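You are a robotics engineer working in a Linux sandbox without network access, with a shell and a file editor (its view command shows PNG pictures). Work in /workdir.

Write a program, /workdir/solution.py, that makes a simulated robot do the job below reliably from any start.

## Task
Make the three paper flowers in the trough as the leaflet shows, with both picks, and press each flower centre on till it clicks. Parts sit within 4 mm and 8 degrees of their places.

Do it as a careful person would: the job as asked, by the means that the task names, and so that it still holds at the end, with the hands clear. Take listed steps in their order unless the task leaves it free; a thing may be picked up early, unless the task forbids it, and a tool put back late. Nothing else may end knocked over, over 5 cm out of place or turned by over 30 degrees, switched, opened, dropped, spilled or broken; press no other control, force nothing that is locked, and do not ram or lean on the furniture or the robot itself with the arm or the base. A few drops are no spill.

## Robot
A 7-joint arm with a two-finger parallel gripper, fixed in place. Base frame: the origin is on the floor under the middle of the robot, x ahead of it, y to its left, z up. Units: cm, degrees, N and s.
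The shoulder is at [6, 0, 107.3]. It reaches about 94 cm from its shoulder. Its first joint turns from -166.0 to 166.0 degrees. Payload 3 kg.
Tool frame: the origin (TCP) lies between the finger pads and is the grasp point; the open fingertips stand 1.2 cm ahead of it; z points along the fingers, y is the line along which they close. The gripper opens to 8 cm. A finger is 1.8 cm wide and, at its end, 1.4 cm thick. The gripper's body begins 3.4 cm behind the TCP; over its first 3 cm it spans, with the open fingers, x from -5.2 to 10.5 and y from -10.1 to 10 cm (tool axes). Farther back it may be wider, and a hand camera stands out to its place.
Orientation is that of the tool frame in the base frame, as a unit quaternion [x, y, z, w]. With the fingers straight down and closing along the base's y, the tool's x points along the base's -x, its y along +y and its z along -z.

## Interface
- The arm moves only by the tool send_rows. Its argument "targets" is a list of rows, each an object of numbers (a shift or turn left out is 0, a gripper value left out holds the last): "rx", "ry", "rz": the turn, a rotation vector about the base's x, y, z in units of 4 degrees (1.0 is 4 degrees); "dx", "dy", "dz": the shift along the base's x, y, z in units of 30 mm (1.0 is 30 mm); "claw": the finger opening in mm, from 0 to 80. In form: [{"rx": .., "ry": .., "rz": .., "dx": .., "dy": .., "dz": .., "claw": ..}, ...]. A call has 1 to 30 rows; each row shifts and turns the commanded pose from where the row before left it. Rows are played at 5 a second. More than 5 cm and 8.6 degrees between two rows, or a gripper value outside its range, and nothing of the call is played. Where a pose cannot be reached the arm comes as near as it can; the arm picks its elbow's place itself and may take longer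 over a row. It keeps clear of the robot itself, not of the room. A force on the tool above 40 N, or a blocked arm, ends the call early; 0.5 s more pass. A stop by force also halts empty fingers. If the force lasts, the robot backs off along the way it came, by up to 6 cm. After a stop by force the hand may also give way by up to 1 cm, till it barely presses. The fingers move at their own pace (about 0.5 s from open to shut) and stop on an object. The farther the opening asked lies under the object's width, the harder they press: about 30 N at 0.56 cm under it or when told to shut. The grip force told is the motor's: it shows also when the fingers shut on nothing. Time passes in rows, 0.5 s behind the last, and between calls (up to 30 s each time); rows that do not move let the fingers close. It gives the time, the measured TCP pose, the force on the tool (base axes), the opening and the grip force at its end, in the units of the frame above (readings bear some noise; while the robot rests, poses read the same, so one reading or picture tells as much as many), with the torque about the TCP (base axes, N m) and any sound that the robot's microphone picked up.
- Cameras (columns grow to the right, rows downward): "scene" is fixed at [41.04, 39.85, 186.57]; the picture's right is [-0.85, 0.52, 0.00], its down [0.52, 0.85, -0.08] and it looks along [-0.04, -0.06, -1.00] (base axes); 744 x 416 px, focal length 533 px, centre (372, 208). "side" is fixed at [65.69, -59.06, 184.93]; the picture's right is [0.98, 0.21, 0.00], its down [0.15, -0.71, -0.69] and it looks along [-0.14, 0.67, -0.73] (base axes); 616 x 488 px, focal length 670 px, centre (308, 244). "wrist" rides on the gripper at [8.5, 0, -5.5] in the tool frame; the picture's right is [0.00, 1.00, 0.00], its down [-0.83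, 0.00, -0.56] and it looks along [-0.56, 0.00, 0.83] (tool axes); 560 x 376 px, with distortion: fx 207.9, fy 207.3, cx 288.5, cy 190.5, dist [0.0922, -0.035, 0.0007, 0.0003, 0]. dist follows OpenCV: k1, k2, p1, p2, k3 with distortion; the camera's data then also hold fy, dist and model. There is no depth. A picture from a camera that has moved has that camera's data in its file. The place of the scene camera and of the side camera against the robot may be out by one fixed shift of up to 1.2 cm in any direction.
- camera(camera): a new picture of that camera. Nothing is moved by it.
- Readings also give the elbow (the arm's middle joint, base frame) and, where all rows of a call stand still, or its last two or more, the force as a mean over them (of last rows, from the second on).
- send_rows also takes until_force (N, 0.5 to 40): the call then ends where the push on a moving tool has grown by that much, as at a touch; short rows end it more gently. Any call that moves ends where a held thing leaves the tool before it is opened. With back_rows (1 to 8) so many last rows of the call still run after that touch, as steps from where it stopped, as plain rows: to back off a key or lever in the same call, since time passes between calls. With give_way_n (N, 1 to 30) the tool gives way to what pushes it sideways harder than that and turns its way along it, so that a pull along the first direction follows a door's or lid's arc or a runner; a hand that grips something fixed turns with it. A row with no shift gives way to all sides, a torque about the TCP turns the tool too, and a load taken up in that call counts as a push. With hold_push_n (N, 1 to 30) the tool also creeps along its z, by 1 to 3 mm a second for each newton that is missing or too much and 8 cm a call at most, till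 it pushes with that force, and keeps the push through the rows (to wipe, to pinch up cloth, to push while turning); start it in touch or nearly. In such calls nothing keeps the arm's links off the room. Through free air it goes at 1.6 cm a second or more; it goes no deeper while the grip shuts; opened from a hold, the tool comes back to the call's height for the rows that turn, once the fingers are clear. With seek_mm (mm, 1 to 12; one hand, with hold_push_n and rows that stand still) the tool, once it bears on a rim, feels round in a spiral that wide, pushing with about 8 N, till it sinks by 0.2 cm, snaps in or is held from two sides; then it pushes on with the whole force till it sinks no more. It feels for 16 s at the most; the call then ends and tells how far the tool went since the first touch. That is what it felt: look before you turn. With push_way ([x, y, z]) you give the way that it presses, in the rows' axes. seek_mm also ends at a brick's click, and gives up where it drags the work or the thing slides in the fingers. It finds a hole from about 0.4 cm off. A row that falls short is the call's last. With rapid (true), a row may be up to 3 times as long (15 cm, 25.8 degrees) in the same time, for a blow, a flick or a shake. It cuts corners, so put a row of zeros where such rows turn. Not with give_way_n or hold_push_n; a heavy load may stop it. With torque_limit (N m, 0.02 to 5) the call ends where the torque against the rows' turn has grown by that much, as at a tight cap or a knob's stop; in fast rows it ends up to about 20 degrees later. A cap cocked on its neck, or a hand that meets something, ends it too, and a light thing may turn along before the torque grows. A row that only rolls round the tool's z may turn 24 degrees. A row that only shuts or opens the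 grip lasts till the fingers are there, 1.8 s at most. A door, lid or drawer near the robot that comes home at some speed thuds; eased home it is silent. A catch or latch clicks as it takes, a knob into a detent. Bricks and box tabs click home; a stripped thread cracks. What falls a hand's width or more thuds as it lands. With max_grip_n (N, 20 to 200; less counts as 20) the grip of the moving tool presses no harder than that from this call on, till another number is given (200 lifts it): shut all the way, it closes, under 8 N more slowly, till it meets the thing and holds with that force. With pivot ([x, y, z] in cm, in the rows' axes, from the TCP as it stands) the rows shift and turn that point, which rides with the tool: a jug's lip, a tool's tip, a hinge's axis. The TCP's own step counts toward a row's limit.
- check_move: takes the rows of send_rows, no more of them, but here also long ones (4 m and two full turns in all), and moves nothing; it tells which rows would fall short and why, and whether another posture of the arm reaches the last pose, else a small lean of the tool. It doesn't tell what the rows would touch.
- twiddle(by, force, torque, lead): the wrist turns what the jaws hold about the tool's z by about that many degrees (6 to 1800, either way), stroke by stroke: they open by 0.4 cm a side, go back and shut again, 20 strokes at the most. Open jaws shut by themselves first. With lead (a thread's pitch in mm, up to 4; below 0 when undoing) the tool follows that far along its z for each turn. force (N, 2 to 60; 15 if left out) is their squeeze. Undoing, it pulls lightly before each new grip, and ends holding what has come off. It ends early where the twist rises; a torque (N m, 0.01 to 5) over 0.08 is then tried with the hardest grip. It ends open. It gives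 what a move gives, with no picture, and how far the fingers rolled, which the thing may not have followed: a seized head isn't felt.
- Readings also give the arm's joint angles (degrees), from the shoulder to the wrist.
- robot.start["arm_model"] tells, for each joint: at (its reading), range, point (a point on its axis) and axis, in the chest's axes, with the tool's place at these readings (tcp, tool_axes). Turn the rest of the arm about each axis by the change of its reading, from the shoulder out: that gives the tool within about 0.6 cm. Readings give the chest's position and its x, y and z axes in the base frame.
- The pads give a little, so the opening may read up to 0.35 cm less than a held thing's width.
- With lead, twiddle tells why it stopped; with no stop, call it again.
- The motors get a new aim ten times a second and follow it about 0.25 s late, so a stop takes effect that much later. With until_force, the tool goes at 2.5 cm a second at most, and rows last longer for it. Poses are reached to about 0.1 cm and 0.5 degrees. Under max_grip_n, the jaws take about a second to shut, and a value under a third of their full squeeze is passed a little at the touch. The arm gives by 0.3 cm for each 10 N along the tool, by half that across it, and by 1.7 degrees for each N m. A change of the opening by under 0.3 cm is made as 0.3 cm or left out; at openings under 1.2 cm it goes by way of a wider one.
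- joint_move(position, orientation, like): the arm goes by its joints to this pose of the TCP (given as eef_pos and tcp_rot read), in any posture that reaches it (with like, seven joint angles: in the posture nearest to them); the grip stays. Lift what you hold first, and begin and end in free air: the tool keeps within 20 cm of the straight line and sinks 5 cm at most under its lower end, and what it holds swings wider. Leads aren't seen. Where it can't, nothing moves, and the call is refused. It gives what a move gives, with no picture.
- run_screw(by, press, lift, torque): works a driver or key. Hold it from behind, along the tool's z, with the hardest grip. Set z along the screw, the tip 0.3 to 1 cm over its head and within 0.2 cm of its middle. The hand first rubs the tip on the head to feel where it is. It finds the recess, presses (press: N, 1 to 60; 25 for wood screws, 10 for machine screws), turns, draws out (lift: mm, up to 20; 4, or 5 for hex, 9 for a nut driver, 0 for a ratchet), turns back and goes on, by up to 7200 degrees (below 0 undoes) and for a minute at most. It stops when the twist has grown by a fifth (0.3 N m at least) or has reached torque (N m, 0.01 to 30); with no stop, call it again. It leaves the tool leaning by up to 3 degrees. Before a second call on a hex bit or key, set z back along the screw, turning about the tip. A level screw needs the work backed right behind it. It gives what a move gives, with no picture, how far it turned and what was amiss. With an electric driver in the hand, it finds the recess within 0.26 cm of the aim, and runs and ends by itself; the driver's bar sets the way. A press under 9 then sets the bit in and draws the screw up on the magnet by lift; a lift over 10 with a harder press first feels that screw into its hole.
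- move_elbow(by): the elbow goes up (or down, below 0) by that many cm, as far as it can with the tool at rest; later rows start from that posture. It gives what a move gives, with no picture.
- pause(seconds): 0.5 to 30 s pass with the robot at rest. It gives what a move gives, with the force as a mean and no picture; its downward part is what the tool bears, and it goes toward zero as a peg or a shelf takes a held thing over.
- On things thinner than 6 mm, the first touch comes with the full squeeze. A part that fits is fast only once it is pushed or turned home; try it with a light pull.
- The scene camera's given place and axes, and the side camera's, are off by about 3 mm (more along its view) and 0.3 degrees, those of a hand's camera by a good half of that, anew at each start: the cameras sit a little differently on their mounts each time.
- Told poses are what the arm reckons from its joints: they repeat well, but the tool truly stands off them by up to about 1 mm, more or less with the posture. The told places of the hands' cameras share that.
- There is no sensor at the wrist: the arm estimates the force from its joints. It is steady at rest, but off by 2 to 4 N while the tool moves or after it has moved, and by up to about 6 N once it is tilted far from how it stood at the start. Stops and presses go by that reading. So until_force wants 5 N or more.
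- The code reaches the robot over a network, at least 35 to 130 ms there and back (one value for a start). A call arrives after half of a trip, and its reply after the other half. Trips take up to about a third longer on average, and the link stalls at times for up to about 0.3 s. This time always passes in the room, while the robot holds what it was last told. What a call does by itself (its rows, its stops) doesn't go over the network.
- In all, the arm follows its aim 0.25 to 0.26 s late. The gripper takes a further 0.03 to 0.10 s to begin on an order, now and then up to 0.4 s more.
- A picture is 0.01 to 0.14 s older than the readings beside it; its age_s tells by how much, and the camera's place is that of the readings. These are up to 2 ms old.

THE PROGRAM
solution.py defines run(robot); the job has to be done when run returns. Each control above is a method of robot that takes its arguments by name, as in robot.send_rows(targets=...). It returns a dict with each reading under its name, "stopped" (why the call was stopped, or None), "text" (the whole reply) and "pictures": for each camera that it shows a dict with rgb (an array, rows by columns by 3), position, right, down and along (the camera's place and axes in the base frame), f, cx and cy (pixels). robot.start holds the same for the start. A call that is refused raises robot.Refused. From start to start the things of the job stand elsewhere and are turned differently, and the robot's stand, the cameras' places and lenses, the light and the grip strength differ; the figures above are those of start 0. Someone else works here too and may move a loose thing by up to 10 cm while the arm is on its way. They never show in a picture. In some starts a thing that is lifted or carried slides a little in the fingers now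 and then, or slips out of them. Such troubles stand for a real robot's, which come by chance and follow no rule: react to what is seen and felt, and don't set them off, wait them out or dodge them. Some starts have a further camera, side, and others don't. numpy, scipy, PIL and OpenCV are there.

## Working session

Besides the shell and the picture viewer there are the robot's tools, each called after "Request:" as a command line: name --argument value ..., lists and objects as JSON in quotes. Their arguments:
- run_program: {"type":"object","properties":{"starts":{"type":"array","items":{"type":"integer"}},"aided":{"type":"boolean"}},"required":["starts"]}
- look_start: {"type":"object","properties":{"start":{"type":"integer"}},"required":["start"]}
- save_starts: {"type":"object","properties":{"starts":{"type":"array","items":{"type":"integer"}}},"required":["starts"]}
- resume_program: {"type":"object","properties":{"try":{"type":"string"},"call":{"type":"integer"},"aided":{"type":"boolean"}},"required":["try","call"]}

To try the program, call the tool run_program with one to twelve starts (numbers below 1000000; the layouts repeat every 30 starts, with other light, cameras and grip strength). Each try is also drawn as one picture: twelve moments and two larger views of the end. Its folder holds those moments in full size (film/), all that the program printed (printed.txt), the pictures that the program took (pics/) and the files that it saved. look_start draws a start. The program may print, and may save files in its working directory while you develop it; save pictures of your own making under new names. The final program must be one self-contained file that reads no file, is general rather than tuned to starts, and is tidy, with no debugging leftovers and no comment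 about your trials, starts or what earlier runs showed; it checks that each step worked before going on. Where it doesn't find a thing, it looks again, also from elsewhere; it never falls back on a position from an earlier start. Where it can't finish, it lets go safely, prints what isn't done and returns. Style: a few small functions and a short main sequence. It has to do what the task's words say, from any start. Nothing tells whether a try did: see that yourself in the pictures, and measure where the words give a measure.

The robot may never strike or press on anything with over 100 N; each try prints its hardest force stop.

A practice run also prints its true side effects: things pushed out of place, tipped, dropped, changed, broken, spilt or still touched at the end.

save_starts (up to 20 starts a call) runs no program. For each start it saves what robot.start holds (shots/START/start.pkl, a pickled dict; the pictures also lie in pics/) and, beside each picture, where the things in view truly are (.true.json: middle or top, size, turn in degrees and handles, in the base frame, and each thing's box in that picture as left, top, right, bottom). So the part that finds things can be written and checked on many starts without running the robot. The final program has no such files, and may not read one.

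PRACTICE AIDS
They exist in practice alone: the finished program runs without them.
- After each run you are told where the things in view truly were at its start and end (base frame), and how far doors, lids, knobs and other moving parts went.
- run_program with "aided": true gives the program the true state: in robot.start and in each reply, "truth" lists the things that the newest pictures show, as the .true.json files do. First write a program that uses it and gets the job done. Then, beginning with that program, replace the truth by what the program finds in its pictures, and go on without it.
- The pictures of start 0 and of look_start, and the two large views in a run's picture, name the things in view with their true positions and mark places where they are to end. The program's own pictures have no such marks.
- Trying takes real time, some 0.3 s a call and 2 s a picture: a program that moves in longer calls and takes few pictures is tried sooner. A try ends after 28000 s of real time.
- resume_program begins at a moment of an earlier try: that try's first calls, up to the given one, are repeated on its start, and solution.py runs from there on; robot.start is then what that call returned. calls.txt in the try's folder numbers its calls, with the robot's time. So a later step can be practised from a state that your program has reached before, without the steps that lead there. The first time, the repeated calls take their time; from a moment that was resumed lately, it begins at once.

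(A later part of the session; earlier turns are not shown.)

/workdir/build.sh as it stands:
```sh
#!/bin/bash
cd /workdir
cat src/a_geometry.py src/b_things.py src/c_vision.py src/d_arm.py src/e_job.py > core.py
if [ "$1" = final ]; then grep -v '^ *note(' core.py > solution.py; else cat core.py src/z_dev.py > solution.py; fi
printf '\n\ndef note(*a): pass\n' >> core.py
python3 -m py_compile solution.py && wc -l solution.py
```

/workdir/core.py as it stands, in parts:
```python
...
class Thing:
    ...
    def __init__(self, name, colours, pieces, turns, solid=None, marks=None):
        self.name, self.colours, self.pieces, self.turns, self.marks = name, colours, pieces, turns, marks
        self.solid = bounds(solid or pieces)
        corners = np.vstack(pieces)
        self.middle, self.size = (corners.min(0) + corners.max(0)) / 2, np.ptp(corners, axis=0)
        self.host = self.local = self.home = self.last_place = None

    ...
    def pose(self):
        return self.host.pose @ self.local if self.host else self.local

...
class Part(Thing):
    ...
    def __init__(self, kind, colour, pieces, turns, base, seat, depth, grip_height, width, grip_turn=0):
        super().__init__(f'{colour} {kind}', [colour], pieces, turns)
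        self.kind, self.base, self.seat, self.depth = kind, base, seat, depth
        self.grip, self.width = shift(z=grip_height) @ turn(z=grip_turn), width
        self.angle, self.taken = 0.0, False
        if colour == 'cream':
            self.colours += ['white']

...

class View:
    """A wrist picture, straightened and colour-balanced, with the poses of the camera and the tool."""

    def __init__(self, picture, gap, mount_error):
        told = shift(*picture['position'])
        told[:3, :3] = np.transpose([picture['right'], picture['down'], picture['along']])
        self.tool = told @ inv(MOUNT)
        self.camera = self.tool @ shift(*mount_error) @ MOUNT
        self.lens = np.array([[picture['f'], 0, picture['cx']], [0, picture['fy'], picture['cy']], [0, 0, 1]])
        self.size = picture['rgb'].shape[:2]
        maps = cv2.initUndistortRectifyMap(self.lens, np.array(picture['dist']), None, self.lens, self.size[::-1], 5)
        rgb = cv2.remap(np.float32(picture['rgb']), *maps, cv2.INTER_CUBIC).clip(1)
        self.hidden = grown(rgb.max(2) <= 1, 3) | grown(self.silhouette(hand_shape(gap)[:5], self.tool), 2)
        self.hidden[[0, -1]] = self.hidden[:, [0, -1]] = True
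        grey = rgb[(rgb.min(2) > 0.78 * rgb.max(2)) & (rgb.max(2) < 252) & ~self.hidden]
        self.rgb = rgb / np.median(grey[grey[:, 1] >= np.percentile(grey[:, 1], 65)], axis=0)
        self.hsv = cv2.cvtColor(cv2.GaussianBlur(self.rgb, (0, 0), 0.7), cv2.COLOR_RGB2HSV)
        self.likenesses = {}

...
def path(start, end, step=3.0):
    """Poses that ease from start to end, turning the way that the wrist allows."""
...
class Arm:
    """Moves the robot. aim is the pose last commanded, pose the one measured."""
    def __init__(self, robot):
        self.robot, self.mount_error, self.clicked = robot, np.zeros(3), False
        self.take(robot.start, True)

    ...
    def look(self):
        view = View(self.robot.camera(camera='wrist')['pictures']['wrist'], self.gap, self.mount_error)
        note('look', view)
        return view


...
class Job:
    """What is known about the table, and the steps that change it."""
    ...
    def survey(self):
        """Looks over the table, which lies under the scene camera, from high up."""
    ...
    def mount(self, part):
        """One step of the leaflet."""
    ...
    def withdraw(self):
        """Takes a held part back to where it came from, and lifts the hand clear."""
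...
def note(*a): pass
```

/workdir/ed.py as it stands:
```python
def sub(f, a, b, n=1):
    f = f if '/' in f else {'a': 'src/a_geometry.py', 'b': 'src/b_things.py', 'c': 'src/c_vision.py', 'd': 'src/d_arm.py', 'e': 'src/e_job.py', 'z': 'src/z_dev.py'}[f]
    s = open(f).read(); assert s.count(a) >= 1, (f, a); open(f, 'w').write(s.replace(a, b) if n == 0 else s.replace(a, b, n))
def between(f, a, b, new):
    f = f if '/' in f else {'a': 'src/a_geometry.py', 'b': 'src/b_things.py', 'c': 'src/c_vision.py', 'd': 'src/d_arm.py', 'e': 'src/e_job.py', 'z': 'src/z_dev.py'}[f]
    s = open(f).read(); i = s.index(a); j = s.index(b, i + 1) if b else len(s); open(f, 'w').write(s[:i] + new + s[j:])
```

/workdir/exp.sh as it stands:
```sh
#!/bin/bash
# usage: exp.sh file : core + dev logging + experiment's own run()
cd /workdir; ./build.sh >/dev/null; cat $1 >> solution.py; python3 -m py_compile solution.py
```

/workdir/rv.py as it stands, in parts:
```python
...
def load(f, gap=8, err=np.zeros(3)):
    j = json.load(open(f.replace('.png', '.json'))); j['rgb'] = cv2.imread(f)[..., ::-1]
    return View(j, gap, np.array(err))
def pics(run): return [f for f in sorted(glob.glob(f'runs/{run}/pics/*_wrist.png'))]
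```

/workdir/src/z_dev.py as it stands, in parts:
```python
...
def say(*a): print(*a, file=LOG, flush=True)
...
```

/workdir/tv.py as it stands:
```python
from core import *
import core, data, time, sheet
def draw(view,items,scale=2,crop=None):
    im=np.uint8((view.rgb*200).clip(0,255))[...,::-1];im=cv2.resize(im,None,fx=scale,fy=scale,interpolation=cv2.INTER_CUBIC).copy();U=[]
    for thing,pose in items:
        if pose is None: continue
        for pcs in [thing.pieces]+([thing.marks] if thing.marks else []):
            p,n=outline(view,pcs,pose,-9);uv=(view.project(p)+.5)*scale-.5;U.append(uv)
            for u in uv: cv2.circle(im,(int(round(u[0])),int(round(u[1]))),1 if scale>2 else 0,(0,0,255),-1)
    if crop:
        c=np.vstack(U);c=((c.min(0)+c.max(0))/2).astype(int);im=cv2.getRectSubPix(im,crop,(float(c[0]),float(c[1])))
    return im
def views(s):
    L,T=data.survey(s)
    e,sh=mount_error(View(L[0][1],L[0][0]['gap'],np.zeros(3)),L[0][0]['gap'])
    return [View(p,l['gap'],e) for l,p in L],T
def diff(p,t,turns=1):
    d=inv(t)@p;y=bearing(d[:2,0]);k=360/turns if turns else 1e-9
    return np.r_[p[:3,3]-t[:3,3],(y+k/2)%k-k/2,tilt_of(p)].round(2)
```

View /workdir/tmp/v.png

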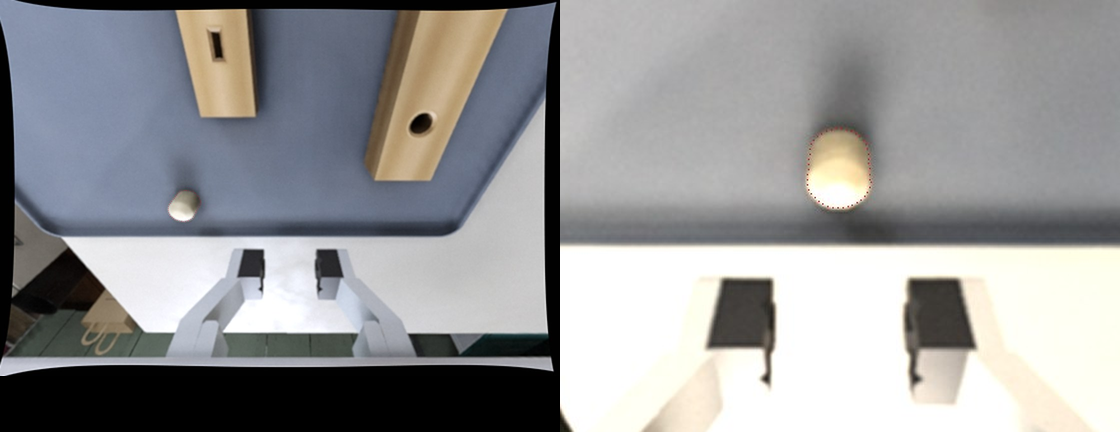

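```bash
cd /workdir; cat rv.py | head -30; cat > tmp/wb.py <<'E'
import sys,glob,cv2,numpy as np
np.set_printoptions(precision=2,suppress=True,linewidth=200)
for d in sys.argv[1:]:
    fs=sorted(glob.glob(f'runs/{d}/pics/*wrist.png')); R=[]
    for f in fs:
        rgb=np.float32(cv2.imread(f)[:300,:,::-1]).clip(1)
        g=rgb[(rgb.min(2)>0.78*rgb.max(2))&(rgb.max(2)<252)]
        w=np.median(g[g[:,1]>=np.percentile(g[:,1],65)],axis=0); R.append([w[0]/w[1],w[2]/w[1],w[1],(rgb.max(2)>=252).mean()])
    R=np.array(R); med=np.median(R,0)
    print(d,len(R),'median',med,'p5/95',np.percentile(R[:,0],[5,95]),np.percentile(R[:,1],[5,95]),np.percentile(R[:,2],[1,5,95]),'odd',[(i,*R[i].round(2).tolist()) for i in range(len(R)) if abs(R[i,1]-R[i,0]-med[1]+med[0])>.07][:6], sum(abs(R[:,1]-R[:,0]-med[1]+med[0])>.07))
E
python3 tmp/wb.py 041_start21 039_start{91,93,107,108,118,68,84,87,66,62,104}
```

```text
from core import *
import json, glob
from tv import draw
def load(f, gap=8, err=np.zeros(3)):
    j = json.load(open(f.replace('.png', '.json'))); j['rgb'] = cv2.imread(f)[..., ::-1]
    return View(j, gap, np.array(err))
def pics(run): return [f for f in sorted(glob.glob(f'runs/{run}/pics/*_wrist.png'))]
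041_start21 69 median [  1.02   0.97 207.     0.  ] p5/95 [0.99 1.03] [0.96 1.07] [144.56 154.4  225.6 ] odd [(25, 0.99, 1.05, 155.0, 0.0), (29, 0.95, 1.09, 150.0, 0.0), (56, 0.94, 1.11, 154.0, 0.02), (63, 1.0, 1.08, 153.0, 0.0), (64, 0.94, 1.12, 133.0, 0.0)] 5
039_start91 185 median [  1.02   0.91 219.     0.  ] p5/95 [0.98 1.04] [0.9  0.99] [143.36 171.   233.  ] odd [(8, 0.97, 1.01, 155.0, 0.0), (60, 0.97, 1.0, 155.0, 0.01), (70, 0.98, 0.99, 160.0, 0.01), (78, 0.98, 1.0, 171.0, 0.02), (80, 0.97, 1.01, 155.0, 0.01), (90, 0.97, 1.01, 139.0, 0.0)] 12
039_start93 272 median [  0.99   0.98 224.5    0.01] p5/95 [0.98 1.  ] [0.97 1.04] [141.42 174.   240.  ] odd [(8, 0.97, 1.07, 174.0, 0.0), (64, 0.92, 1.12, 140.0, 0.01), (81, 0.93, 1.09, 163.0, 0.01), (92, 0.96, 1.05, 161.0, 0.01), (102, 0.92, 1.11, 155.0, 0.02), (133, 0.93, 1.08, 160.0, 0.01)] 14
039_start107 188 median [  1.07   0.93 204.     0.  ] p5/95 [1.02 1.07] [0.93 1.02] [129.35 152.35 221.  ] odd [(8, 1.02, 1.03, 152.0, 0.0), (68, 1.01, 1.06, 125.0, 0.0), (79, 1.0, 1.05, 137.0, 0.0), (87, 1.02, 1.06, 130.0, 0.02), (97, 1.01, 1.06, 144.0, 0.05), (106, 1.03, 1.02, 164.0, 0.0)] 14
039_start108 116 median [  1.03   0.93 198.     0.  ] p5/95 [1.02 1.04] [0.92 0.95] [123.15 170.75 212.25] odd [(63, 0.97, 1.05, 123.0, 0.0), (78, 0.97, 1.05, 124.0, 0.0), (92, 0.98, 1.05, 123.0, 0.0)] 3
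039_start118 135 median [  1.03   0.98 193.     0.  ] p5/95 [1.01 1.05] [0.97 1.07] [118.72 140.   214.3 ] odd [(8, 1.02, 1.08, 166.0, 0.0), (50, 0.96, 1.12, 109.0, 0.0), (58, 0.96, 1.09, 140.0, 0.0), (79, 0.97, 1.11, 124.0, 0.0), (87, 0.96, 1.13, 116.0, 0.0), (96, 1.03, 1.06, 130.0, 0.0)] 9
039_start68 213 median [  1.04   0.96 208.     0.  ] p5/95 [0.98 1.07] [0.95 1.1 ] [132.  144.6 225. ] odd [(8, 0.97, 1.11, 132.0, 0.0), (13, 1.07, 0.92, 191.0, 0.0), (78, 0.97, 1.11, 148.0, 0.01), (89, 0.97, 1.11, 144.0, 0.01), (94, 0.97, 1.1, 164.0, 0.08), (96, 0.97, 1.13, 128.0, 0.01)] 17
039_start84 178 median [  1.03   0.94 214.     0.  ] p5/95 [1.01 1.05] [0.92 1.  ] [132.93 162.85 230.  ] odd [(8, 1.02, 1.01, 162.0, 0.0), (51, 0.99, 1.04, 138.0, 0.0), (67, 0.99, 1.03, 148.0, 0.0), (77, 1.0, 1.05, 118.0, 0.0), (89, 0.99, 1.05, 126.0, 0.0), (118, 0.99, 1.03, 146.0, 0.0)] 9
039_start87 185 median [  1.05   0.93 193.     0.  ] p5/95 [1.03 1.08] [0.9  0.98] [139.2 148.  211.8] odd [(7, 1.08, 0.9, 181.0, 0.0), (8, 1.02, 0.99, 147.0, 0.0), (25, 1.08, 0.88, 157.0, 0.0), (26, 1.07, 0.88, 148.0, 0.0), (43, 1.08, 0.89, 168.0, 0.0), (44, 1.08, 0.88, 158.0, 0.0)] 19
039_start66 197 median [  1.04   0.94 177.     0.  ] p5/95 [1.02 1.05] [0.93 1.01] [113.96 135.4  200.  ] odd [(8, 0.95, 1.09, 125.0, 0.0), (61, 0.96, 1.08, 114.0, 0.0), (70, 0.96, 1.08, 127.0, 0.0), (79, 0.98, 1.05, 123.0, 0.0), (84, 1.0, 1.05, 153.0, 0.0), (86, 0.97, 1.06, 118.0, 0.0)] 11
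039_start62 203 median [  1.02   0.93 212.     0.  ] p5/95 [1.   1.03] [0.92 0.97] [137.04 160.6  232.  ] odd [(70, 0.99, 1.0, 139.0, 0.0), (77, 0.98, 1.01, 136.0, 0.0), (88, 0.98, 1.02, 171.0, 0.01), (90, 0.98, 1.04, 136.0, 0.0), (99, 0.99, 1.03, 137.0, 0.0), (130, 0.98, 1.03, 155.0, 0.0)] 10
039_start104 205 median [  1.06   0.91 176.     0.  ] p5/95 [1.03 1.07] [0.9  1.01] [112.04 122.2  192.8 ] odd [(8, 1.02, 1.02, 116.0, 0.0), (58, 1.01, 1.01, 110.0, 0.0), (69, 1.02, 1.02, 117.0, 0.0), (78, 1.02, 1.01, 122.0, 0.0), (80, 1.04, 1.01, 103.0, 0.0), (90, 1.02, 1.01, 114.0, 0.0)] 14
```

```bash
cd /workdir; cat > tmp/wb2.py <<'E'
import sys,glob,cv2,numpy as np
np.set_printoptions(precision=2,suppress=True,linewidth=200)
sys.path.insert(0,'.')
from rv import *
def old(px):
    g=px[(px.min(1)>0.78*px.max(1))&(px.max(1)<252)]
    return np.median(g[g[:,1]>=np.percentile(g[:,1],65)],axis=0)
def new(px,usual):
    rel=px/usual
    g=px[(rel.min(1)>0.91*rel.max(1))|(px.min(1)>235)]
    w=np.median(g[g[:,1]>=np.percentile(g[:,1],65)],axis=0)/usual
    return usual*np.clip(w/w[1],.97,1.03)*max(w[1],0.85)
for d in sys.argv[1:]:
    W=[];O=[]
    for f in pics(d):
        v=load(f,4); rgb=np.float32(cv2.imread(f)[...,::-1]).clip(1); px=rgb[~v.hidden]
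        o=old(px); n=new(px,np.median(W,0)) if W else o
        W.append(n);O.append(o)
    W=np.array(W);O=np.array(O); r=W/O; odd=abs(O[:,2]/O[:,0]/np.median(O[:,2]/O[:,0])-1)>.06
    print(d,'first',O[0],'med',np.median(W,0),'normal level ratio',np.percentile(r[~odd,1],[1,10,50,90,99]),'chroma',np.percentile((r[:,2]/r[:,0])[~odd],[1,50,99]),'odd level',(W[odd,1]/np.median(W[:,1]))[:12])
E
python3 tmp/wb2.py 041_start21 039_start{93,68,87,104}
```

```text
041_start21 first [217. 215. 209.] med [222. 218. 212.] normal level ratio [1.   1.01 1.04 1.1  1.23] chroma [0.99 1.   1.03] odd level [0.9  0.85 1.14 1.1 ]
039_start93 first [232. 235. 231.] med [229. 232. 230.] normal level ratio [1.   1.01 1.03 1.07 1.28] chroma [0.99 1.01 1.04] odd level [0.9  0.88 1.02 0.99 1.04 0.93 0.99 0.85 0.89 0.85]
039_start68 first [225. 219. 213.] med [228. 221. 215.] normal level ratio [1.01 1.02 1.05 1.11 1.32] chroma [0.98 1.01 1.06] odd level [1.05 0.9  1.01 0.97 0.96 1.01 0.91 0.91 0.9  0.94]
039_start87 first [211. 203. 191.] med [206. 198. 186.] normal level ratio [1.   1.01 1.02 1.05 1.17] chroma [1.   1.01 1.08] odd level [0.93 0.96 0.91 1.01 0.85 0.9  0.88 0.85 0.93 0.94 0.85 0.97]
039_start104 first [196. 186. 172.] med [191. 181. 165.] normal level ratio [0.99 1.01 1.01 1.05 1.16] chroma [0.99 1.   1.04] odd level [0.9  1.02 0.99 1.02 1.02 1.03 1.09 0.99 0.97 0.88]
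```

```bash
cd /workdir; cat > tmp/p44.py <<'E'
import sys; sys.path.insert(0,'.')
from ed import *
sub('c','''class View:
    """A wrist''','''def white_of(pixels, earlier):
    """The colour of the table, which is the brightest of the greys. It is kept near what earlier pictures gave."""
    usual = np.median(earlier, axis=0) if earlier else np.ones(3)
    greyness = (pixels / usual).min(1) / (pixels / usual).max(1)
    greys = pixels[(greyness > (0.91 if earlier else 0.78)) | (pixels.min(1) > 235)]
    if len(greys) < 100:
        return usual
    white = np.median(greys[greys[:, 1] >= np.percentile(greys[:, 1], 55)], axis=0) / usual
    return usual * np.clip(white / white[1], 0.97, 1.03) * max(white[1], 0.85) if earlier else white


class View:
    """A wrist''')
sub('c','def __init__(self, picture, gap, mount_error):','def __init__(self, picture, gap, mount_error, whites=()):')
sub('c','''        grey = rgb[(rgb.min(2) > 0.78 * rgb.max(2)) & (rgb.max(2) < 252) & ~self.hidden]
        self.rgb = rgb / np.median(grey[grey[:, 1] >= np.percentile(grey[:, 1], 65)], axis=0)
''','''        self.white = white_of(rgb[~self.hidden], whites)
        self.rgb = np.float32(rgb / self.white)
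''')
sub('d','self.robot, self.mount_error, self.clicked = robot, np.zeros(3), False','self.robot, self.mount_error, self.whites, self.clicked = robot, np.zeros(3), [], False')
sub('d',"self.gap, self.mount_error)\n        note('look', view)\n","self.gap, self.mount_error, self.whites)\n        self.whites.append(view.white)\n")
E
python3 tmp/p44.py; ./build.sh; cat tmp/e_drop.py
```

```text
1386 solution.py

def real_run(robot):
    job = Job(robot); arm = job.arm
    job.survey()
    for rows in ([dict(dx=1)], [dict(dx=3), dict(dx=30), dict(dx=-30)], [dict(rz=20), dict(rz=20), dict(rz=20),dict(rz=20)], [dict(rz=-80)], [dict(ry=-20),dict(dz=-9)]):
        try:
            r = robot.check_move(targets=rows); print({k: v for k, v in r.items() if k not in ('truth','pictures')})
        except robot.Refused as e: print('refused', e)
    rng = np.random.default_rng(int(abs(arm.pose[0,3])*100))
    mid = job.trough.pose[:3, 3]
    for k, f in zip((0, 2, 5, 8, 11, 14, 1, 4, 9, 15), rng.uniform(0.15, 0.8, 10)):
        part = job.parts[k]
        if part.kind not in ('pick', 'stem'): part.base, part.seat = job.trough, shift(z=12)
        try:
            job.search(part); job.take(part)
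            p = arm.aim[:3, 3]; goal = mid + (p - mid) * f + np.r_[rng.uniform(-6, 2, 2), 0]; goal[2] = OVER_ALL + max(job.hold[2, 3], 1.2)
            arm.go(placed_at(arm.aim, [*p[:2], goal[2]]))
            poses = path(arm.aim, placed_at(arm.aim, goal), 2)
            arm.play(poses[:-3] or poses); arm.play(poses[-3:], 8)
            job.held = None; job.parts = job.parts[:k] + [copy.copy(part)] + job.parts[k + 1:]; job.parts[k].kind = 'gone'
            for swing in (-30, 30): job.look_at(goal, 95, swing)
            t = [t for t in STATE['truth'] if norm(np.array(t['centre'][:2]) - goal[:2]) < 12 and 'trough' not in t['name']]
            say('DROP', part.name, goal, 'p', STATE['pics'], '#', STATE['calls'], [(x['name'], x['centre'], x['tilt']) for x in t if x['tilt'] or x['centre'][2] < 76.65])
        except Trouble as e: say('DROP failed', part.name, e); job.recover()
```

```bash
cd /workdir; cat > tmp/e_drop2.py <<'E'

def real_run(robot):
    job = Job(robot); arm = job.arm
    rng = np.random.default_rng(int(abs(arm.pose[0,3])*1000 + abs(arm.pose[1,3])*100) + SEED)
    plan = dict(left=None); real_play = Arm.play
    def play(s, poses, gap=None, **o):
        if job.held is None or plan['left'] is None or not np.any([norm((p - s.aim)[:3, 3]) > 0.5 for p in poses]): return real_play(s, poses, gap, **o)
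        if plan['left'] >= len(poses):
            plan['left'] -= len(poses); return real_play(s, poses, gap, **o)
        k = plan['left']; plan['left'] = None
        if k and not real_play(s, poses[:k], gap, **o): return False
        say('DROP', job.held.name, s.aim[:3, 3], '#', STATE['calls'], 'p', STATE['pics']); plan['did'] = s.aim[2, 3]
        w = job.held.width
        ok = real_play(s, poses[k:k + 2], w + 0.6, **o); real_play(s, [s.aim], w + 0.6); real_play(s, [s.aim], max(w - 1.2, 0))
        return ok and (real_play(s, poses[k + 2:], None, **o) if poses[k + 2:] else True)
    Arm.play = play
    job.survey(); bad = []; out = []
    for part in job.parts:
        if part.base in bad or part.kind == 'leaves' and any(b.kind == 'leaves' for b in bad if b in job.parts): continue
        plan.update(left=int(rng.integers(3, 22)) if rng.random() < CHANCE.get(part.kind) else None, did=None)
        c = STATE['calls']
        try: job.mount(part); res = 'ok'
        except (Trouble, robot.Refused) as e:
            res = 'FAILED'; say('FAILED', part.name, e); bad += [part] + [part.base] * (part.base is not job.trough); plan['left'] = None
            try: job.withdraw()
            except Trouble: break
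        if plan['did'] or res != 'ok': out.append(f"{part.name} {plan['did'] or 0:.0f} {res} {STATE['calls'] - c}")
    job.withdraw(); print('; '.join(out))
real_print = print
def print(*a, **k):
    if not str(a[0]).startswith('Trying'): real_print(*a, **k)
SEED, CHANCE = 0, dict(pick=.35, stem=.3, leaves=.35, ring=.35, centre=.45)
E
./exp.sh tmp/e_drop2.py
```

```text
(no output)
```

Request:
run_program --starts '[108,119,118,100,102,103,105,110,112,113]' --aided true

```text
start 108: the program crashed; ended at 1121 s after 793 calls; force stops 0; side effects: none; picture: runs/042_start108/film.png
truly, at the start (base frame, cm): flower trough middle [46.8, 42.1, 77.4], turned -124.0 degrees; short stem middle [78.0, 30.3, 79.9], turned -43.0 degrees; leaf pair middle [26.8, 59.4, 76.7], turned -55.0 degrees; large petal ring middle [33.1, 77.8, 76.9], turned -45.0 degrees; small petal ring middle [32.8, 65.4, 76.8], turned -45.0 degrees; long stem middle [82.7, 25.9, 81.4], turned -43.0 degrees; leaf pair middle [20.8, 65.4, 76.7], turned -40.0 degrees; large petal ring middle [27.1, 83.8, 76.9], turned -45.0 degrees; small petal ring middle [26.8, 71.4, 76.8], turned -45.0 degrees; medium stem middle [73.2, 34.8, 80.6], turned -43.0 degrees; leaf pair middle [14.8, 71.4, 76.7], turned -25.0 degrees; large petal ring middle [39.2, 71.7, 76.9], turned -45.0 degrees; small petal ring middle [20.8, 77.4, 76.8], turned -45.0 degrees; heart pick middle [74.3, 21.4, 78.3], turned -43.0 degrees; butterfly pick middle [68.9, 26.5, 78.3], turned -43.0 degrees; flower centre middle [63.9, 11.9, 76.3], turned 104.0 degrees
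truly, at the end (base frame, cm): flower trough middle [46.8, 42.1, 77.4], turned -124.0 degrees; short stem middle [51.4, 48.0, 81.5], turned -19.0 degrees; leaf pair middle [27.1, 55.5, 75.9], turned -69.0 degrees; large petal ring middle [31.3, 74.3, 77.0], turned -50.0 degrees; small petal ring middle [31.8, 61.7, 76.8], turned -44.0 degrees; long stem middle [47.2, 41.8, 83.0], turned 12.0 degrees; leaf pair middle [19.8, 61.6, 76.7], turned -39.0 degrees; large petal ring middle [47.3, 41.8, 86.9], turned -15.0 degrees; small petal ring middle [47.2, 41.8, 87.7], turned -75.0 degrees; medium stem middle [43.1, 35.6, 82.2], turned -33.0 degrees; leaf pair middle [13.7, 67.5, 76.7], turned -24.0 degrees; large petal ring middle [43.1, 35.5, 85.4], turned -123.0 degrees; small petal ring middle [43.1, 35.6, 86.2], turned -51.0 degrees; heart pick middle [47.2, 46.3, 79.9], turned 56.0 degrees; butterfly pick middle [43.0, 40.1, 79.9], turned 56.0 degrees; flower centre middle [64.0, 11.9, 76.3], turned 104.0 degrees
Traceback (most recent call last):
  File "solution.py", line 1385, in run
    real_run(Spy(robot))
    ~~~~~~~~^^^^^^^^^^^^
  File "solution.py", line 1408, in real_run
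    try: job.mount(part); res = 'ok'
         ~~~~~~~~~^^^^^^
  File "solution.py", line 1288, in mount
    self.check(part)
    ~~~~~~~~~~^^^^^^
  File "solution.py", line 1249, in check
    angle = self.flower_angle(part.base) if part.kind == 'centre' else part.angle
            ~~~~~~~~~~~~~~~~~^^^^^^^^^^^
  File "solution.py", line 1226, in flower_angle
    leaves, large, small = [part for part in self.done if part.base is stem]
    ^^^^^^^^^^^^^^^^^^^^
ValueError: not enough values to unpack (expected 3, got 2)

start 119: the program ran to its end; ended at 1163 s after 909 calls; force stops 1, the hardest at 47 N; side effects: none; picture: runs/042_start119/film.png
truly, at the start (base frame, cm): flower trough middle [64.3, 34.2, 77.4], turned -177.0 degrees; short stem middle [89.7, 20.1, 79.9], turned -46.0 degrees; leaf pair middle [41.7, 41.3, 76.7], turned -59.0 degrees; large petal ring middle [49.4, 59.1, 76.9], turned -49.0 degrees; small petal ring middle [48.1, 46.8, 76.8], turned -49.0 degrees; long stem middle [94.2, 15.5, 81.4], turned -46.0 degrees; leaf pair middle [36.2, 47.7, 76.7], turned -44.0 degrees; large petal ring middle [43.9, 65.6, 76.9], turned -49.0 degrees; small petal ring middle [42.6, 53.3, 76.8], turned -49.0 degrees; medium stem middle [85.3, 24.8, 80.6], turned -46.0 degrees; leaf pair middle [30.6, 54.2, 76.7], turned -29.0 degrees; large petal ring middle [55.0, 52.6, 76.9], turned -49.0 degrees; small petal ring middle [37.1, 59.7, 76.8], turned -49.0 degrees; heart pick middle [85.7, 11.4, 78.3], turned -46.0 degrees; butterfly pick middle [80.5, 16.8, 78.3], turned -46.0 degrees; flower centre middle [77.9, 11.2, 76.3], turned 66.0 degrees
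truly, at the end (base frame, cm): flower trough middle [64.3, 34.2, 77.4], turned -177.0 degrees; short stem middle [71.8, 34.0, 81.5], turned -44.0 degrees; leaf pair middle [71.8, 33.9, 81.5], turned -154.0 degrees; large petal ring middle [71.8, 34.0, 83.9], turned -118.0 degrees; small petal ring middle [71.8, 34.0, 84.7], turned -118.0 degrees; long stem middle [64.3, 33.6, 83.0], turned 16.0 degrees; leaf pair middle [64.3, 33.6, 81.5], turned -159.0 degrees; large petal ring middle [64.3, 33.7, 86.9], turned -104.0 degrees; small petal ring middle [64.3, 33.7, 87.7], turned -42.0 degrees; medium stem middle [56.8, 33.3, 82.2], turned -39.0 degrees; leaf pair middle [56.8, 33.3, 81.5], turned -157.0 degrees; large petal ring middle [56.7, 33.3, 85.4], turned -176.0 degrees; small petal ring middle [56.8, 33.3, 86.2], turned -104.0 degrees; heart pick middle [85.1, 13.7, 75.6], turned 78.0 degrees; butterfly pick middle [60.4, 36.1, 79.9], turned 3.0 degrees; flower centre middle [71.8, 34.0, 85.9], turned 65.0 degrees
red pick 96 FAILED 128; purple ring 80 ok 72
calls 909 pics 227 cpu 110 done 16

start 118: the program ran to its end; ended at 1262 s after 905 calls; force stops 0; side effects: none; picture: runs/042_start118/film.png
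truly, at the start (base frame, cm): flower trough middle [56.7, 24.7, 77.4], turned 52.0 degrees; short stem middle [81.6, 13.0, 79.9], turned -49.0 degrees; leaf pair middle [36.1, 33.0, 76.7], turned -55.0 degrees; large petal ring middle [42.3, 51.4, 76.9], turned -45.0 degrees; small petal ring middle [42.1, 39.0, 76.8], turned -45.0 degrees; long stem middle [85.9, 8.1, 81.4], turned -49.0 degrees; leaf pair middle [30.0, 38.9, 76.7], turned -40.0 degrees; large petal ring middle [36.2, 57.4, 76.9], turned -45.0 degrees; small petal ring middle [36.0, 45.0, 76.8], turned -45.0 degrees; medium stem middle [77.3, 17.9, 80.6], turned -49.0 degrees; leaf pair middle [24.0, 44.9, 76.7], turned -25.0 degrees; large petal ring middle [48.4, 45.4, 76.9], turned -45.0 degrees; small petal ring middle [30.0, 50.9, 76.8], turned -45.0 degrees; heart pick middle [77.2, 4.4, 78.3], turned -49.0 degrees; butterfly pick middle [72.2, 10.0, 78.3], turned -49.0 degrees; flower centre middle [86.6, 2.4, 76.3], turned -65.0 degrees
truly, at the end (base frame, cm): flower trough middle [56.7, 24.7, 77.4], turned 52.0 degrees; short stem middle [51.5, 19.2, 81.5], turned -46.0 degrees; leaf pair middle [56.2, 25.1, 81.5], turned -108.0 degrees; large petal ring middle [51.5, 19.2, 83.9], turned -68.0 degrees; small petal ring middle [51.5, 19.2, 84.7], turned -69.0 degrees; long stem middle [56.2, 25.1, 83.0], turned -14.0 degrees; leaf pair middle [51.5, 19.2, 81.5], turned -109.0 degrees; large petal ring middle [56.2, 25.1, 86.9], turned -92.0 degrees; small petal ring middle [56.2, 25.1, 87.7], turned -127.0 degrees; medium stem middle [53.6, 34.0, 77.8], turned -10.0 degrees; leaf pair middle [20.9, 47.1, 76.7], turned -25.0 degrees; large petal ring middle [45.4, 47.2, 76.9],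 turned -45.0 degrees; small petal ring middle [27.0, 53.0, 76.8], turned -45.0 degrees; heart pick middle [55.9, 20.6, 79.9], turned 52.0 degrees; butterfly pick middle [60.6, 26.4, 79.9], turned 52.0 degrees; flower centre middle [51.5, 19.2, 85.9], turned -30.0 degrees
light brown stem 98 FAILED 138; green leaves 81 ok 179; orange ring 87 ok 96; yellow centre 81 ok 135
calls 905 pics 246 cpu 143 done 12

start 100: the program ran to its end; ended at 1190 s after 906 calls; force stops 0; side effects: none; picture: runs/042_start100/film.png
truly, at the start (base frame, cm): flower trough middle [56.4, 33.7, 77.4], turned 180.0 degrees; short stem middle [83.3, 24.7, 79.9], turned -38.0 degrees; leaf pair middle [35.8, 48.3, 76.7], turned -47.0 degrees; large petal ring middle [39.5, 67.3, 76.9], turned -37.0 degrees; small petal ring middle [40.9, 55.0, 76.8], turned -37.0 degrees; long stem middle [88.5, 20.7, 81.4], turned -38.0 degrees; leaf pair middle [29.0, 53.4, 76.7], turned -32.0 degrees; large petal ring middle [32.7, 72.5, 76.9], turned -37.0 degrees; small petal ring middle [34.1, 60.2, 76.8], turned -37.0 degrees; medium stem middle [78.2, 28.7, 80.6], turned -38.0 degrees; leaf pair middle [22.2, 58.5, 76.7], turned -17.0 degrees; large petal ring middle [46.4, 62.2, 76.9], turned -37.0 degrees; small petal ring middle [27.4, 65.2, 76.8], turned -37.0 degrees; heart pick middle [80.6, 15.5, 78.3], turned -38.0 degrees; butterfly pick middle [74.7, 20.1, 78.3], turned -38.0 degrees; flower centre middle [75.6, 14.6, 76.3], turned -79.0 degrees
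truly, at the end (base frame, cm): flower trough middle [56.4, 33.7, 77.4], turned 180.0 degrees; short stem middle [63.9, 33.0, 81.5], turned -30.0 degrees; leaf pair middle [63.9, 33.0, 81.5], turned -160.0 degrees; large petal ring middle [63.9, 33.1, 83.9], turned -121.0 degrees; small petal ring middle [63.9, 33.0, 84.7], turned -121.0 degrees; long stem middle [56.4, 33.1, 83.0], turned 15.0 degrees; leaf pair middle [56.4, 33.1, 81.5], turned -159.0 degrees; large petal ring middle [56.4, 33.1, 86.9], turned -72.0 degrees; small petal ring middle [56.4, 33.1, 87.7], turned -44.0 degrees; medium stem middle [48.9, 33.1, 82.2], turned -46.0 degrees; leaf pair middle [48.8, 33.1, 81.5], turned -161.0 degrees; large petal ring middle [48.8, 33.1, 85.4], turned 179.0 degrees; small petal ring middle [48.9, 33.1, 86.2], turned -108.0 degrees; heart pick middle [60.1, 35.7, 79.9], turned -2.0 degrees; butterfly pick middle [52.6, 35.7, 79.9], turned 0.0 degrees; flower centre middle [63.9, 33.0, 85.9], turned -68.0 degrees
teal pick 85 ok 64; green leaves 81 ok 76; yellow centre 92 ok 142
calls 906 pics 229 cpu 87 done 17

start 102: the program ran to its end; ended at 2733 s after 1772 calls; force stops 0; side effects: none; picture: runs/042_start102/film.png
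truly, at the start (base frame, cm): flower trough middle [43.8, 37.1, 77.4], turned 129.0 degrees; short stem middle [72.9, 25.1, 79.9], turned -46.0 degrees; leaf pair middle [24.3, 52.0, 76.7], turned -57.0 degrees; large petal ring middle [31.4, 70.1, 76.9], turned -47.0 degrees; small petal ring middle [30.6, 57.7, 76.8], turned -47.0 degrees; long stem middle [77.4, 20.5, 81.4], turned -46.0 degrees; leaf pair middle [18.5, 58.2, 76.7], turned -42.0 degrees; large petal ring middle [25.7, 76.3, 76.9], turned -47.0 degrees; small petal ring middle [24.8, 64.0, 76.8], turned -47.0 degrees; medium stem middle [68.3, 29.8, 80.6], turned -46.0 degrees; leaf pair middle [12.8, 64.5, 76.7], turned -27.0 degrees; large petal ring middle [37.2, 63.8, 76.9], turned -47.0 degrees; small petal ring middle [19.1, 70.2, 76.8], turned -47.0 degrees; heart pick middle [68.9, 16.3, 78.3], turned -46.0 degrees; butterfly pick middle [63.6, 21.7, 78.3], turned -46.0 degrees; flower centre middle [72.4, 11.7, 76.3], turned -135.0 degrees
truly, at the end (base frame, cm): flower trough middle [43.8, 37.1, 77.4], turned 129.0 degrees; short stem middle [48.0, 30.9, 81.5], turned 8.0 degrees; leaf pair middle [48.0, 30.8, 81.5], turned -32.0 degrees; large petal ring middle [48.1, 30.9, 83.9], turned -50.0 degrees; small petal ring middle [38.1, 27.7, 75.5], turned -36.0 degrees; long stem middle [43.3, 36.6, 83.0], turned -20.0 degrees; leaf pair middle [43.3, 36.7, 81.5], turned -30.0 degrees; large petal ring middle [31.0, 56.0, 76.1], turned -78.0 degrees; small petal ring middle [22.3, 64.3, 76.8], turned -48.0 degrees; medium stem middle [38.6, 42.5, 82.2], turned -5.0 degrees; leaf pair middle [38.6, 42.6, 81.5], turned -31.0 degrees; large petal ring middle [38.6, 42.5, 85.4],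 turned -87.0 degrees; small petal ring middle [38.7, 42.5, 86.2], turned -85.0 degrees; heart pick middle [47.7, 35.4, 79.9], turned -51.0 degrees; butterfly pick middle [43.0, 41.2, 79.9], turned -51.0 degrees; flower centre middle [72.4, 11.7, 76.3], turned -135.0 degrees
teal pick 86 ok 68; green leaves 86 ok 116; yellow ring 92 FAILED 244; white ring 92 FAILED 840; cream centre 92 ok 186
calls 1772 pics 496 cpu 153 done 12

start 103: the program ran to its end; ended at 1433 s after 996 calls; force stops 0; side effects: none; picture: runs/042_start103/film.png
truly, at the start (base frame, cm): flower trough middle [48.9, 39.6, 77.4], turned 8.0 degrees; short stem middle [77.9, 24.0, 79.9], turned -50.0 degrees; leaf pair middle [31.0, 46.6, 76.7], turned -50.0 degrees; large petal ring middle [35.7, 65.5, 76.9], turned -40.0 degrees; small petal ring middle [36.5, 53.2, 76.8], turned -40.0 degrees; long stem middle [82.1, 19.0, 81.4], turned -50.0 degrees; leaf pair middle [24.5, 52.1, 76.7], turned -35.0 degrees; large petal ring middle [29.2, 70.9, 76.9], turned -40.0 degrees; small petal ring middle [29.9, 58.6, 76.8], turned -40.0 degrees; medium stem middle [73.8, 29.0, 80.6], turned -50.0 degrees; leaf pair middle [18.0, 57.5, 76.7], turned -20.0 degrees; large petal ring middle [42.3, 60.0, 76.9], turned -40.0 degrees; small petal ring middle [23.5, 64.0, 76.8], turned -40.0 degrees; heart pick middle [73.2, 15.5, 78.3], turned -50.0 degrees; butterfly pick middle [68.4, 21.3, 78.3], turned -50.0 degrees; flower centre middle [72.0, 0.8, 76.3], turned 175.0 degrees
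truly, at the end (base frame, cm): flower trough middle [48.9, 39.6, 77.4], turned 8.0 degrees; short stem middle [41.4, 39.1, 81.5], turned 38.0 degrees; leaf pair middle [48.8, 40.2, 81.5], turned -151.0 degrees; large petal ring middle [41.4, 39.1, 83.9], turned 9.0 degrees; small petal ring middle [41.5, 39.1, 84.7], turned -171.0 degrees; long stem middle [48.9, 40.2, 83.0], turned 2.0 degrees; leaf pair middle [41.5, 39.1, 81.5], turned -150.0 degrees; large petal ring middle [48.9, 40.2, 86.9], turned -64.0 degrees; small petal ring middle [48.9, 40.3, 87.7], turned -35.0 degrees; medium stem middle [56.3, 41.3, 82.2], turned -47.0 degrees; leaf pair middle [18.9, 56.3, 76.2], turned -6.0 degrees; large petal ring middle [42.3, 60.0, 76.9], turned -40.0 degrees; small petal ring middle [23.4, 64.0, 76.8], turned -40.0 degrees; heart pick middle [66.0, 17.4, 75.6], turned -79.0 degrees; butterfly pick middle [53.0, 38.2, 79.9], turned 9.0 degrees; flower centre middle [41.4, 39.1, 85.9], turned -133.0 degrees
red pick 96 FAILED 258; teal pick 85 ok 67; light brown stem 87 ok 72; green leaves 81 FAILED 125; white ring 80 ok 82
calls 996 pics 238 cpu 120 done 12

start 105: the program ran to its end; ended at 1187 s after 751 calls; force stops 0; side effects: none; picture: runs/042_start105/film.png
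truly, at the start (base frame, cm): flower trough middle [53.4, 32.9, 77.4], turned 163.0 degrees; short stem middle [80.7, 19.2, 79.9], turned -45.0 degrees; leaf pair middle [34.7, 42.9, 76.7], turned -55.0 degrees; large petal ring middle [40.9, 61.3, 76.9], turned -45.0 degrees; small petal ring middle [40.6, 49.0, 76.8], turned -45.0 degrees; long stem middle [85.3, 14.6, 81.4], turned -45.0 degrees; leaf pair middle [28.6, 48.9, 76.7], turned -40.0 degrees; large petal ring middle [34.8, 67.3, 76.9], turned -45.0 degrees; small petal ring middle [34.6, 54.9, 76.8], turned -45.0 degrees; medium stem middle [76.1, 23.8, 80.6], turned -45.0 degrees; leaf pair middle [22.5, 54.8, 76.7], turned -25.0 degrees; large petal ring middle [47.0, 55.3, 76.9], turned -45.0 degrees; small petal ring middle [28.6, 60.8, 76.8], turned -45.0 degrees; heart pick middle [76.8, 10.3, 78.3], turned -45.0 degrees; butterfly pick middle [71.5, 15.6, 78.3], turned -45.0 degrees; flower centre middle [67.5, 0.1, 76.3], turned 3.0 degrees
truly, at the end (base frame, cm): flower trough middle [53.4, 32.9, 77.4], turned 163.0 degrees; short stem middle [60.4, 30.2, 81.5], turned -92.0 degrees; leaf pair middle [60.4, 30.2, 81.5], turned 3.0 degrees; large petal ring middle [60.4, 30.2, 83.9], turned -137.0 degrees; small petal ring middle [60.4, 30.2, 84.7], turned -138.0 degrees; long stem middle [53.2, 32.3, 83.0], turned -2.0 degrees; leaf pair middle [53.2, 32.3, 81.5], turned -178.0 degrees; large petal ring middle [53.3, 32.3, 86.9], turned -89.0 degrees; small petal ring middle [53.2, 32.3, 87.7], turned -61.0 degrees; medium stem middle [46.0, 34.5, 82.2], turned 10.0 degrees; leaf pair middle [46.0, 34.5, 81.5], turned -177.0 degrees; large petal ring middle [42.4, 28.9, 75.6],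 turned -23.0 degrees; small petal ring middle [28.5, 60.8, 76.8], turned -44.0 degrees; heart pick middle [57.5, 33.8, 79.9], turned -16.0 degrees; butterfly pick middle [50.4, 35.9, 79.9], turned -17.0 degrees; flower centre middle [60.4, 30.2, 85.9], turned 31.0 degrees
blue ring 92 FAILED 135; yellow centre 81 ok 97
calls 751 pics 207 cpu 252 done 14

start 110: the program crashed; ended at 1019 s after 649 calls; force stops 0; side effects: none; picture: runs/042_start110/film.png
truly, at the start (base frame, cm): flower trough middle [50.7, 39.9, 77.4], turned 55.0 degrees; short stem middle [80.7, 19.1, 79.9], turned -45.0 degrees; leaf pair middle [31.4, 44.3, 76.7], turned -56.0 degrees; large petal ring middle [38.0, 62.6, 76.9], turned -46.0 degrees; small petal ring middle [37.5, 50.3, 76.8], turned -46.0 degrees; long stem middle [85.3, 14.5, 81.4], turned -45.0 degrees; leaf pair middle [25.5, 50.4, 76.7], turned -41.0 degrees; large petal ring middle [32.0, 68.7, 76.9], turned -46.0 degrees; small petal ring middle [31.6, 56.3, 76.8], turned -46.0 degrees; medium stem middle [76.1, 23.7, 80.6], turned -45.0 degrees; leaf pair middle [19.5, 56.5, 76.7], turned -26.0 degrees; large petal ring middle [44.0, 56.5, 76.9], turned -46.0 degrees; small petal ring middle [25.7, 62.4, 76.8], turned -46.0 degrees; heart pick middle [76.8, 10.3, 78.3], turned -45.0 degrees; butterfly pick middle [71.5, 15.6, 78.3], turned -45.0 degrees; flower centre middle [85.3, 4.9, 76.3], turned -157.0 degrees
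truly, at the end (base frame, cm): flower trough middle [50.7, 39.9, 77.4], turned 55.0 degrees; short stem middle [45.9, 34.0, 81.5], turned -46.0 degrees; leaf pair middle [31.5, 44.3, 76.7], turned -56.0 degrees; large petal ring middle [38.0, 62.6, 76.9], turned -46.0 degrees; small petal ring middle [37.5, 50.3, 76.8], turned -46.0 degrees; long stem middle [50.2, 40.2, 83.0], turned 9.0 degrees; leaf pair middle [38.2, 40.2, 75.4], turned -83.0 degrees; large petal ring middle [50.2, 40.2, 86.9], turned -88.0 degrees; small petal ring middle [50.2, 40.3, 87.7], turned -35.0 degrees; medium stem middle [54.5, 46.4, 82.2], turned -18.0 degrees; leaf pair middle [19.6, 56.5, 76.7], turned -26.0 degrees; large petal ring middle [54.5, 46.3, 85.4], turned -87.0 degrees; small petal ring middle [54.5, 46.3, 86.2], turned -87.0 degrees; heart pick middle [50.2, 35.6, 79.9], turned 55.0 degrees; butterfly pick middle [54.5, 41.8, 79.9], turned 54.0 degrees; flower centre middle [85.3, 4.9, 76.3], turned -157.0 degrees
Traceback (most recent call last):
  File "solution.py", line 1385, in run
    real_run(Spy(robot))
    ~~~~~~~~^^^^^^^^^^^^
  File "solution.py", line 1408, in real_run
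    try: job.mount(part); res = 'ok'
         ~~~~~~~~~^^^^^^
  File "solution.py", line 1288, in mount
    self.check(part)
    ~~~~~~~~~~^^^^^^
  File "solution.py", line 1249, in check
    angle = self.flower_angle(part.base) if part.kind == 'centre' else part.angle
            ~~~~~~~~~~~~~~~~~^^^^^^^^^^^
  File "solution.py", line 1226, in flower_angle
    leaves, large, small = [part for part in self.done if part.base is stem]
    ^^^^^^^^^^^^^^^^^^^^
ValueError: not enough values to unpack (expected 3, got 2)

start 112: the program ran to its end; ended at 2038 s after 1536 calls; force stops 0; side effects: none; picture: runs/042_start112/film.png
truly, at the start (base frame, cm): flower trough middle [47.6, 36.0, 77.4], turned 57.0 degrees; short stem middle [67.0, 26.5, 79.9], turned -42.0 degrees; leaf pair middle [18.9, 49.5, 76.7], turned -57.0 degrees; large petal ring middle [25.9, 67.7, 76.9], turned -47.0 degrees; small petal ring middle [25.1, 55.3, 76.8], turned -47.0 degrees; long stem middle [71.8, 22.2, 81.4], turned -42.0 degrees; leaf pair middle [13.1, 55.7, 76.7], turned -42.0 degrees; large petal ring middle [20.1, 73.9, 76.9], turned -47.0 degrees; small petal ring middle [19.3, 61.5, 76.8], turned -47.0 degrees; medium stem middle [62.1, 30.8, 80.6], turned -42.0 degrees; leaf pair middle [7.3, 61.9, 76.7], turned -27.0 degrees; large petal ring middle [31.7, 61.4, 76.9], turned -47.0 degrees; small petal ring middle [13.5, 67.7, 76.8], turned -47.0 degrees; heart pick middle [63.5, 17.5, 78.3], turned -42.0 degrees; butterfly pick middle [58.0, 22.5, 78.3], turned -42.0 degrees; flower centre middle [67.2, 12.2, 76.3], turned -132.0 degrees
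truly, at the end (base frame, cm): flower trough middle [47.6, 36.0, 77.4], turned 57.0 degrees; short stem middle [43.1, 30.0, 81.5], turned -49.0 degrees; leaf pair middle [43.1, 30.0, 81.5], turned -100.0 degrees; large petal ring middle [43.1, 30.0, 83.9], turned -64.0 degrees; small petal ring middle [43.1, 30.0, 84.7], turned -64.0 degrees; long stem middle [47.1, 36.3, 83.0], turned -16.0 degrees; leaf pair middle [47.1, 36.3, 81.5], turned -100.0 degrees; large petal ring middle [47.1, 36.3, 86.9], turned -86.0 degrees; small petal ring middle [47.1, 36.4, 87.7], turned -77.0 degrees; medium stem middle [51.2, 42.6, 82.2], turned -17.0 degrees; leaf pair middle [51.2, 42.6, 81.5], turned -103.0 degrees; large petal ring middle [51.2, 42.6, 85.4], turned -85.0 degrees; small petal ring middle [51.2, 42.6, 86.2], turned -85.0 degrees; heart pick middle [47.3, 31.7, 79.9], turned 57.0 degrees; butterfly pick middle [51.3, 38.1, 79.9], turned 57.0 degrees; flower centre middle [43.1, 30.0, 85.9], turned 116.0 degrees
light brown stem 87 ok 191; green leaves 83 ok 120; yellow ring 80 ok 70; blue ring 81 ok 72; orange ring 80 ok 69; yellow centre 92 ok 531; cream centre 81 ok 93
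calls 1536 pics 302 cpu 449 done 17

start 113: the program ran to its end; ended at 2403 s after 1351 calls; force stops 0; side effects: none; picture: runs/042_start113/film.png
truly, at the start (base frame, cm): flower trough middle [55.7, 35.9, 77.4], turned 149.0 degrees; short stem middle [82.4, 20.0, 79.9], turned -43.0 degrees; leaf pair middle [30.8, 45.4, 76.7], turned -52.0 degrees; large petal ring middle [36.2, 64.1, 76.9], turned -42.0 degrees; small petal ring middle [36.5, 51.7, 76.8], turned -42.0 degrees; long stem middle [87.2, 15.6, 81.4], turned -43.0 degrees; leaf pair middle [24.5, 51.1, 76.7], turned -37.0 degrees; large petal ring middle [29.8, 69.8, 76.9], turned -42.0 degrees; small petal ring middle [30.2, 57.4, 76.8], turned -42.0 degrees; medium stem middle [77.7, 24.4, 80.6], turned -43.0 degrees; leaf pair middle [18.1, 56.7, 76.7], turned -22.0 degrees; large petal ring middle [42.6, 58.3, 76.9], turned -42.0 degrees; small petal ring middle [23.9, 63.0, 76.8], turned -42.0 degrees; heart pick middle [78.9, 11.0, 78.3], turned -43.0 degrees; butterfly pick middle [73.4, 16.0, 78.3], turned -43.0 degrees; flower centre middle [74.1, 9.0, 76.3], turned 23.0 degrees
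truly, at the end (base frame, cm): flower trough middle [55.7, 35.9, 77.4], turned 149.0 degrees; short stem middle [61.8, 31.5, 81.5], turned 62.0 degrees; leaf pair middle [61.8, 31.5, 81.5], turned -11.0 degrees; large petal ring middle [61.8, 31.5, 83.9], turned -149.0 degrees; small petal ring middle [61.8, 31.6, 84.7], turned -150.0 degrees; long stem middle [55.4, 35.4, 83.0], turned -1.0 degrees; leaf pair middle [33.2, 46.7, 75.9], turned -80.0 degrees; large petal ring middle [29.8, 69.8, 76.9], turned -42.0 degrees; small petal ring middle [30.2, 57.4, 76.8], turned -42.0 degrees; medium stem middle [43.7, 37.4, 80.2], turned -1.0 degrees; leaf pair middle [18.1, 56.7, 76.7], turned -22.0 degrees; large petal ring middle [42.6, 58.3, 76.9], turned -42.0 degrees; small petal ring middle [23.9, 63.0, 76.8], turned -42.0 degrees; heart pick middle [53.5, 43.4, 77.5], turned -63.0 degrees; butterfly pick middle [53.5, 39.5, 79.9], turned -31.0 degrees; flower centre middle [61.8, 31.5, 85.9], turned -86.0 degrees
red pick 96 FAILED 486; light brown stem 98 FAILED 112; light green stem 86 ok 67; green leaves 81 FAILED 124; yellow centre 92 ok 369
calls 1351 pics 414 cpu 367 done 7
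```

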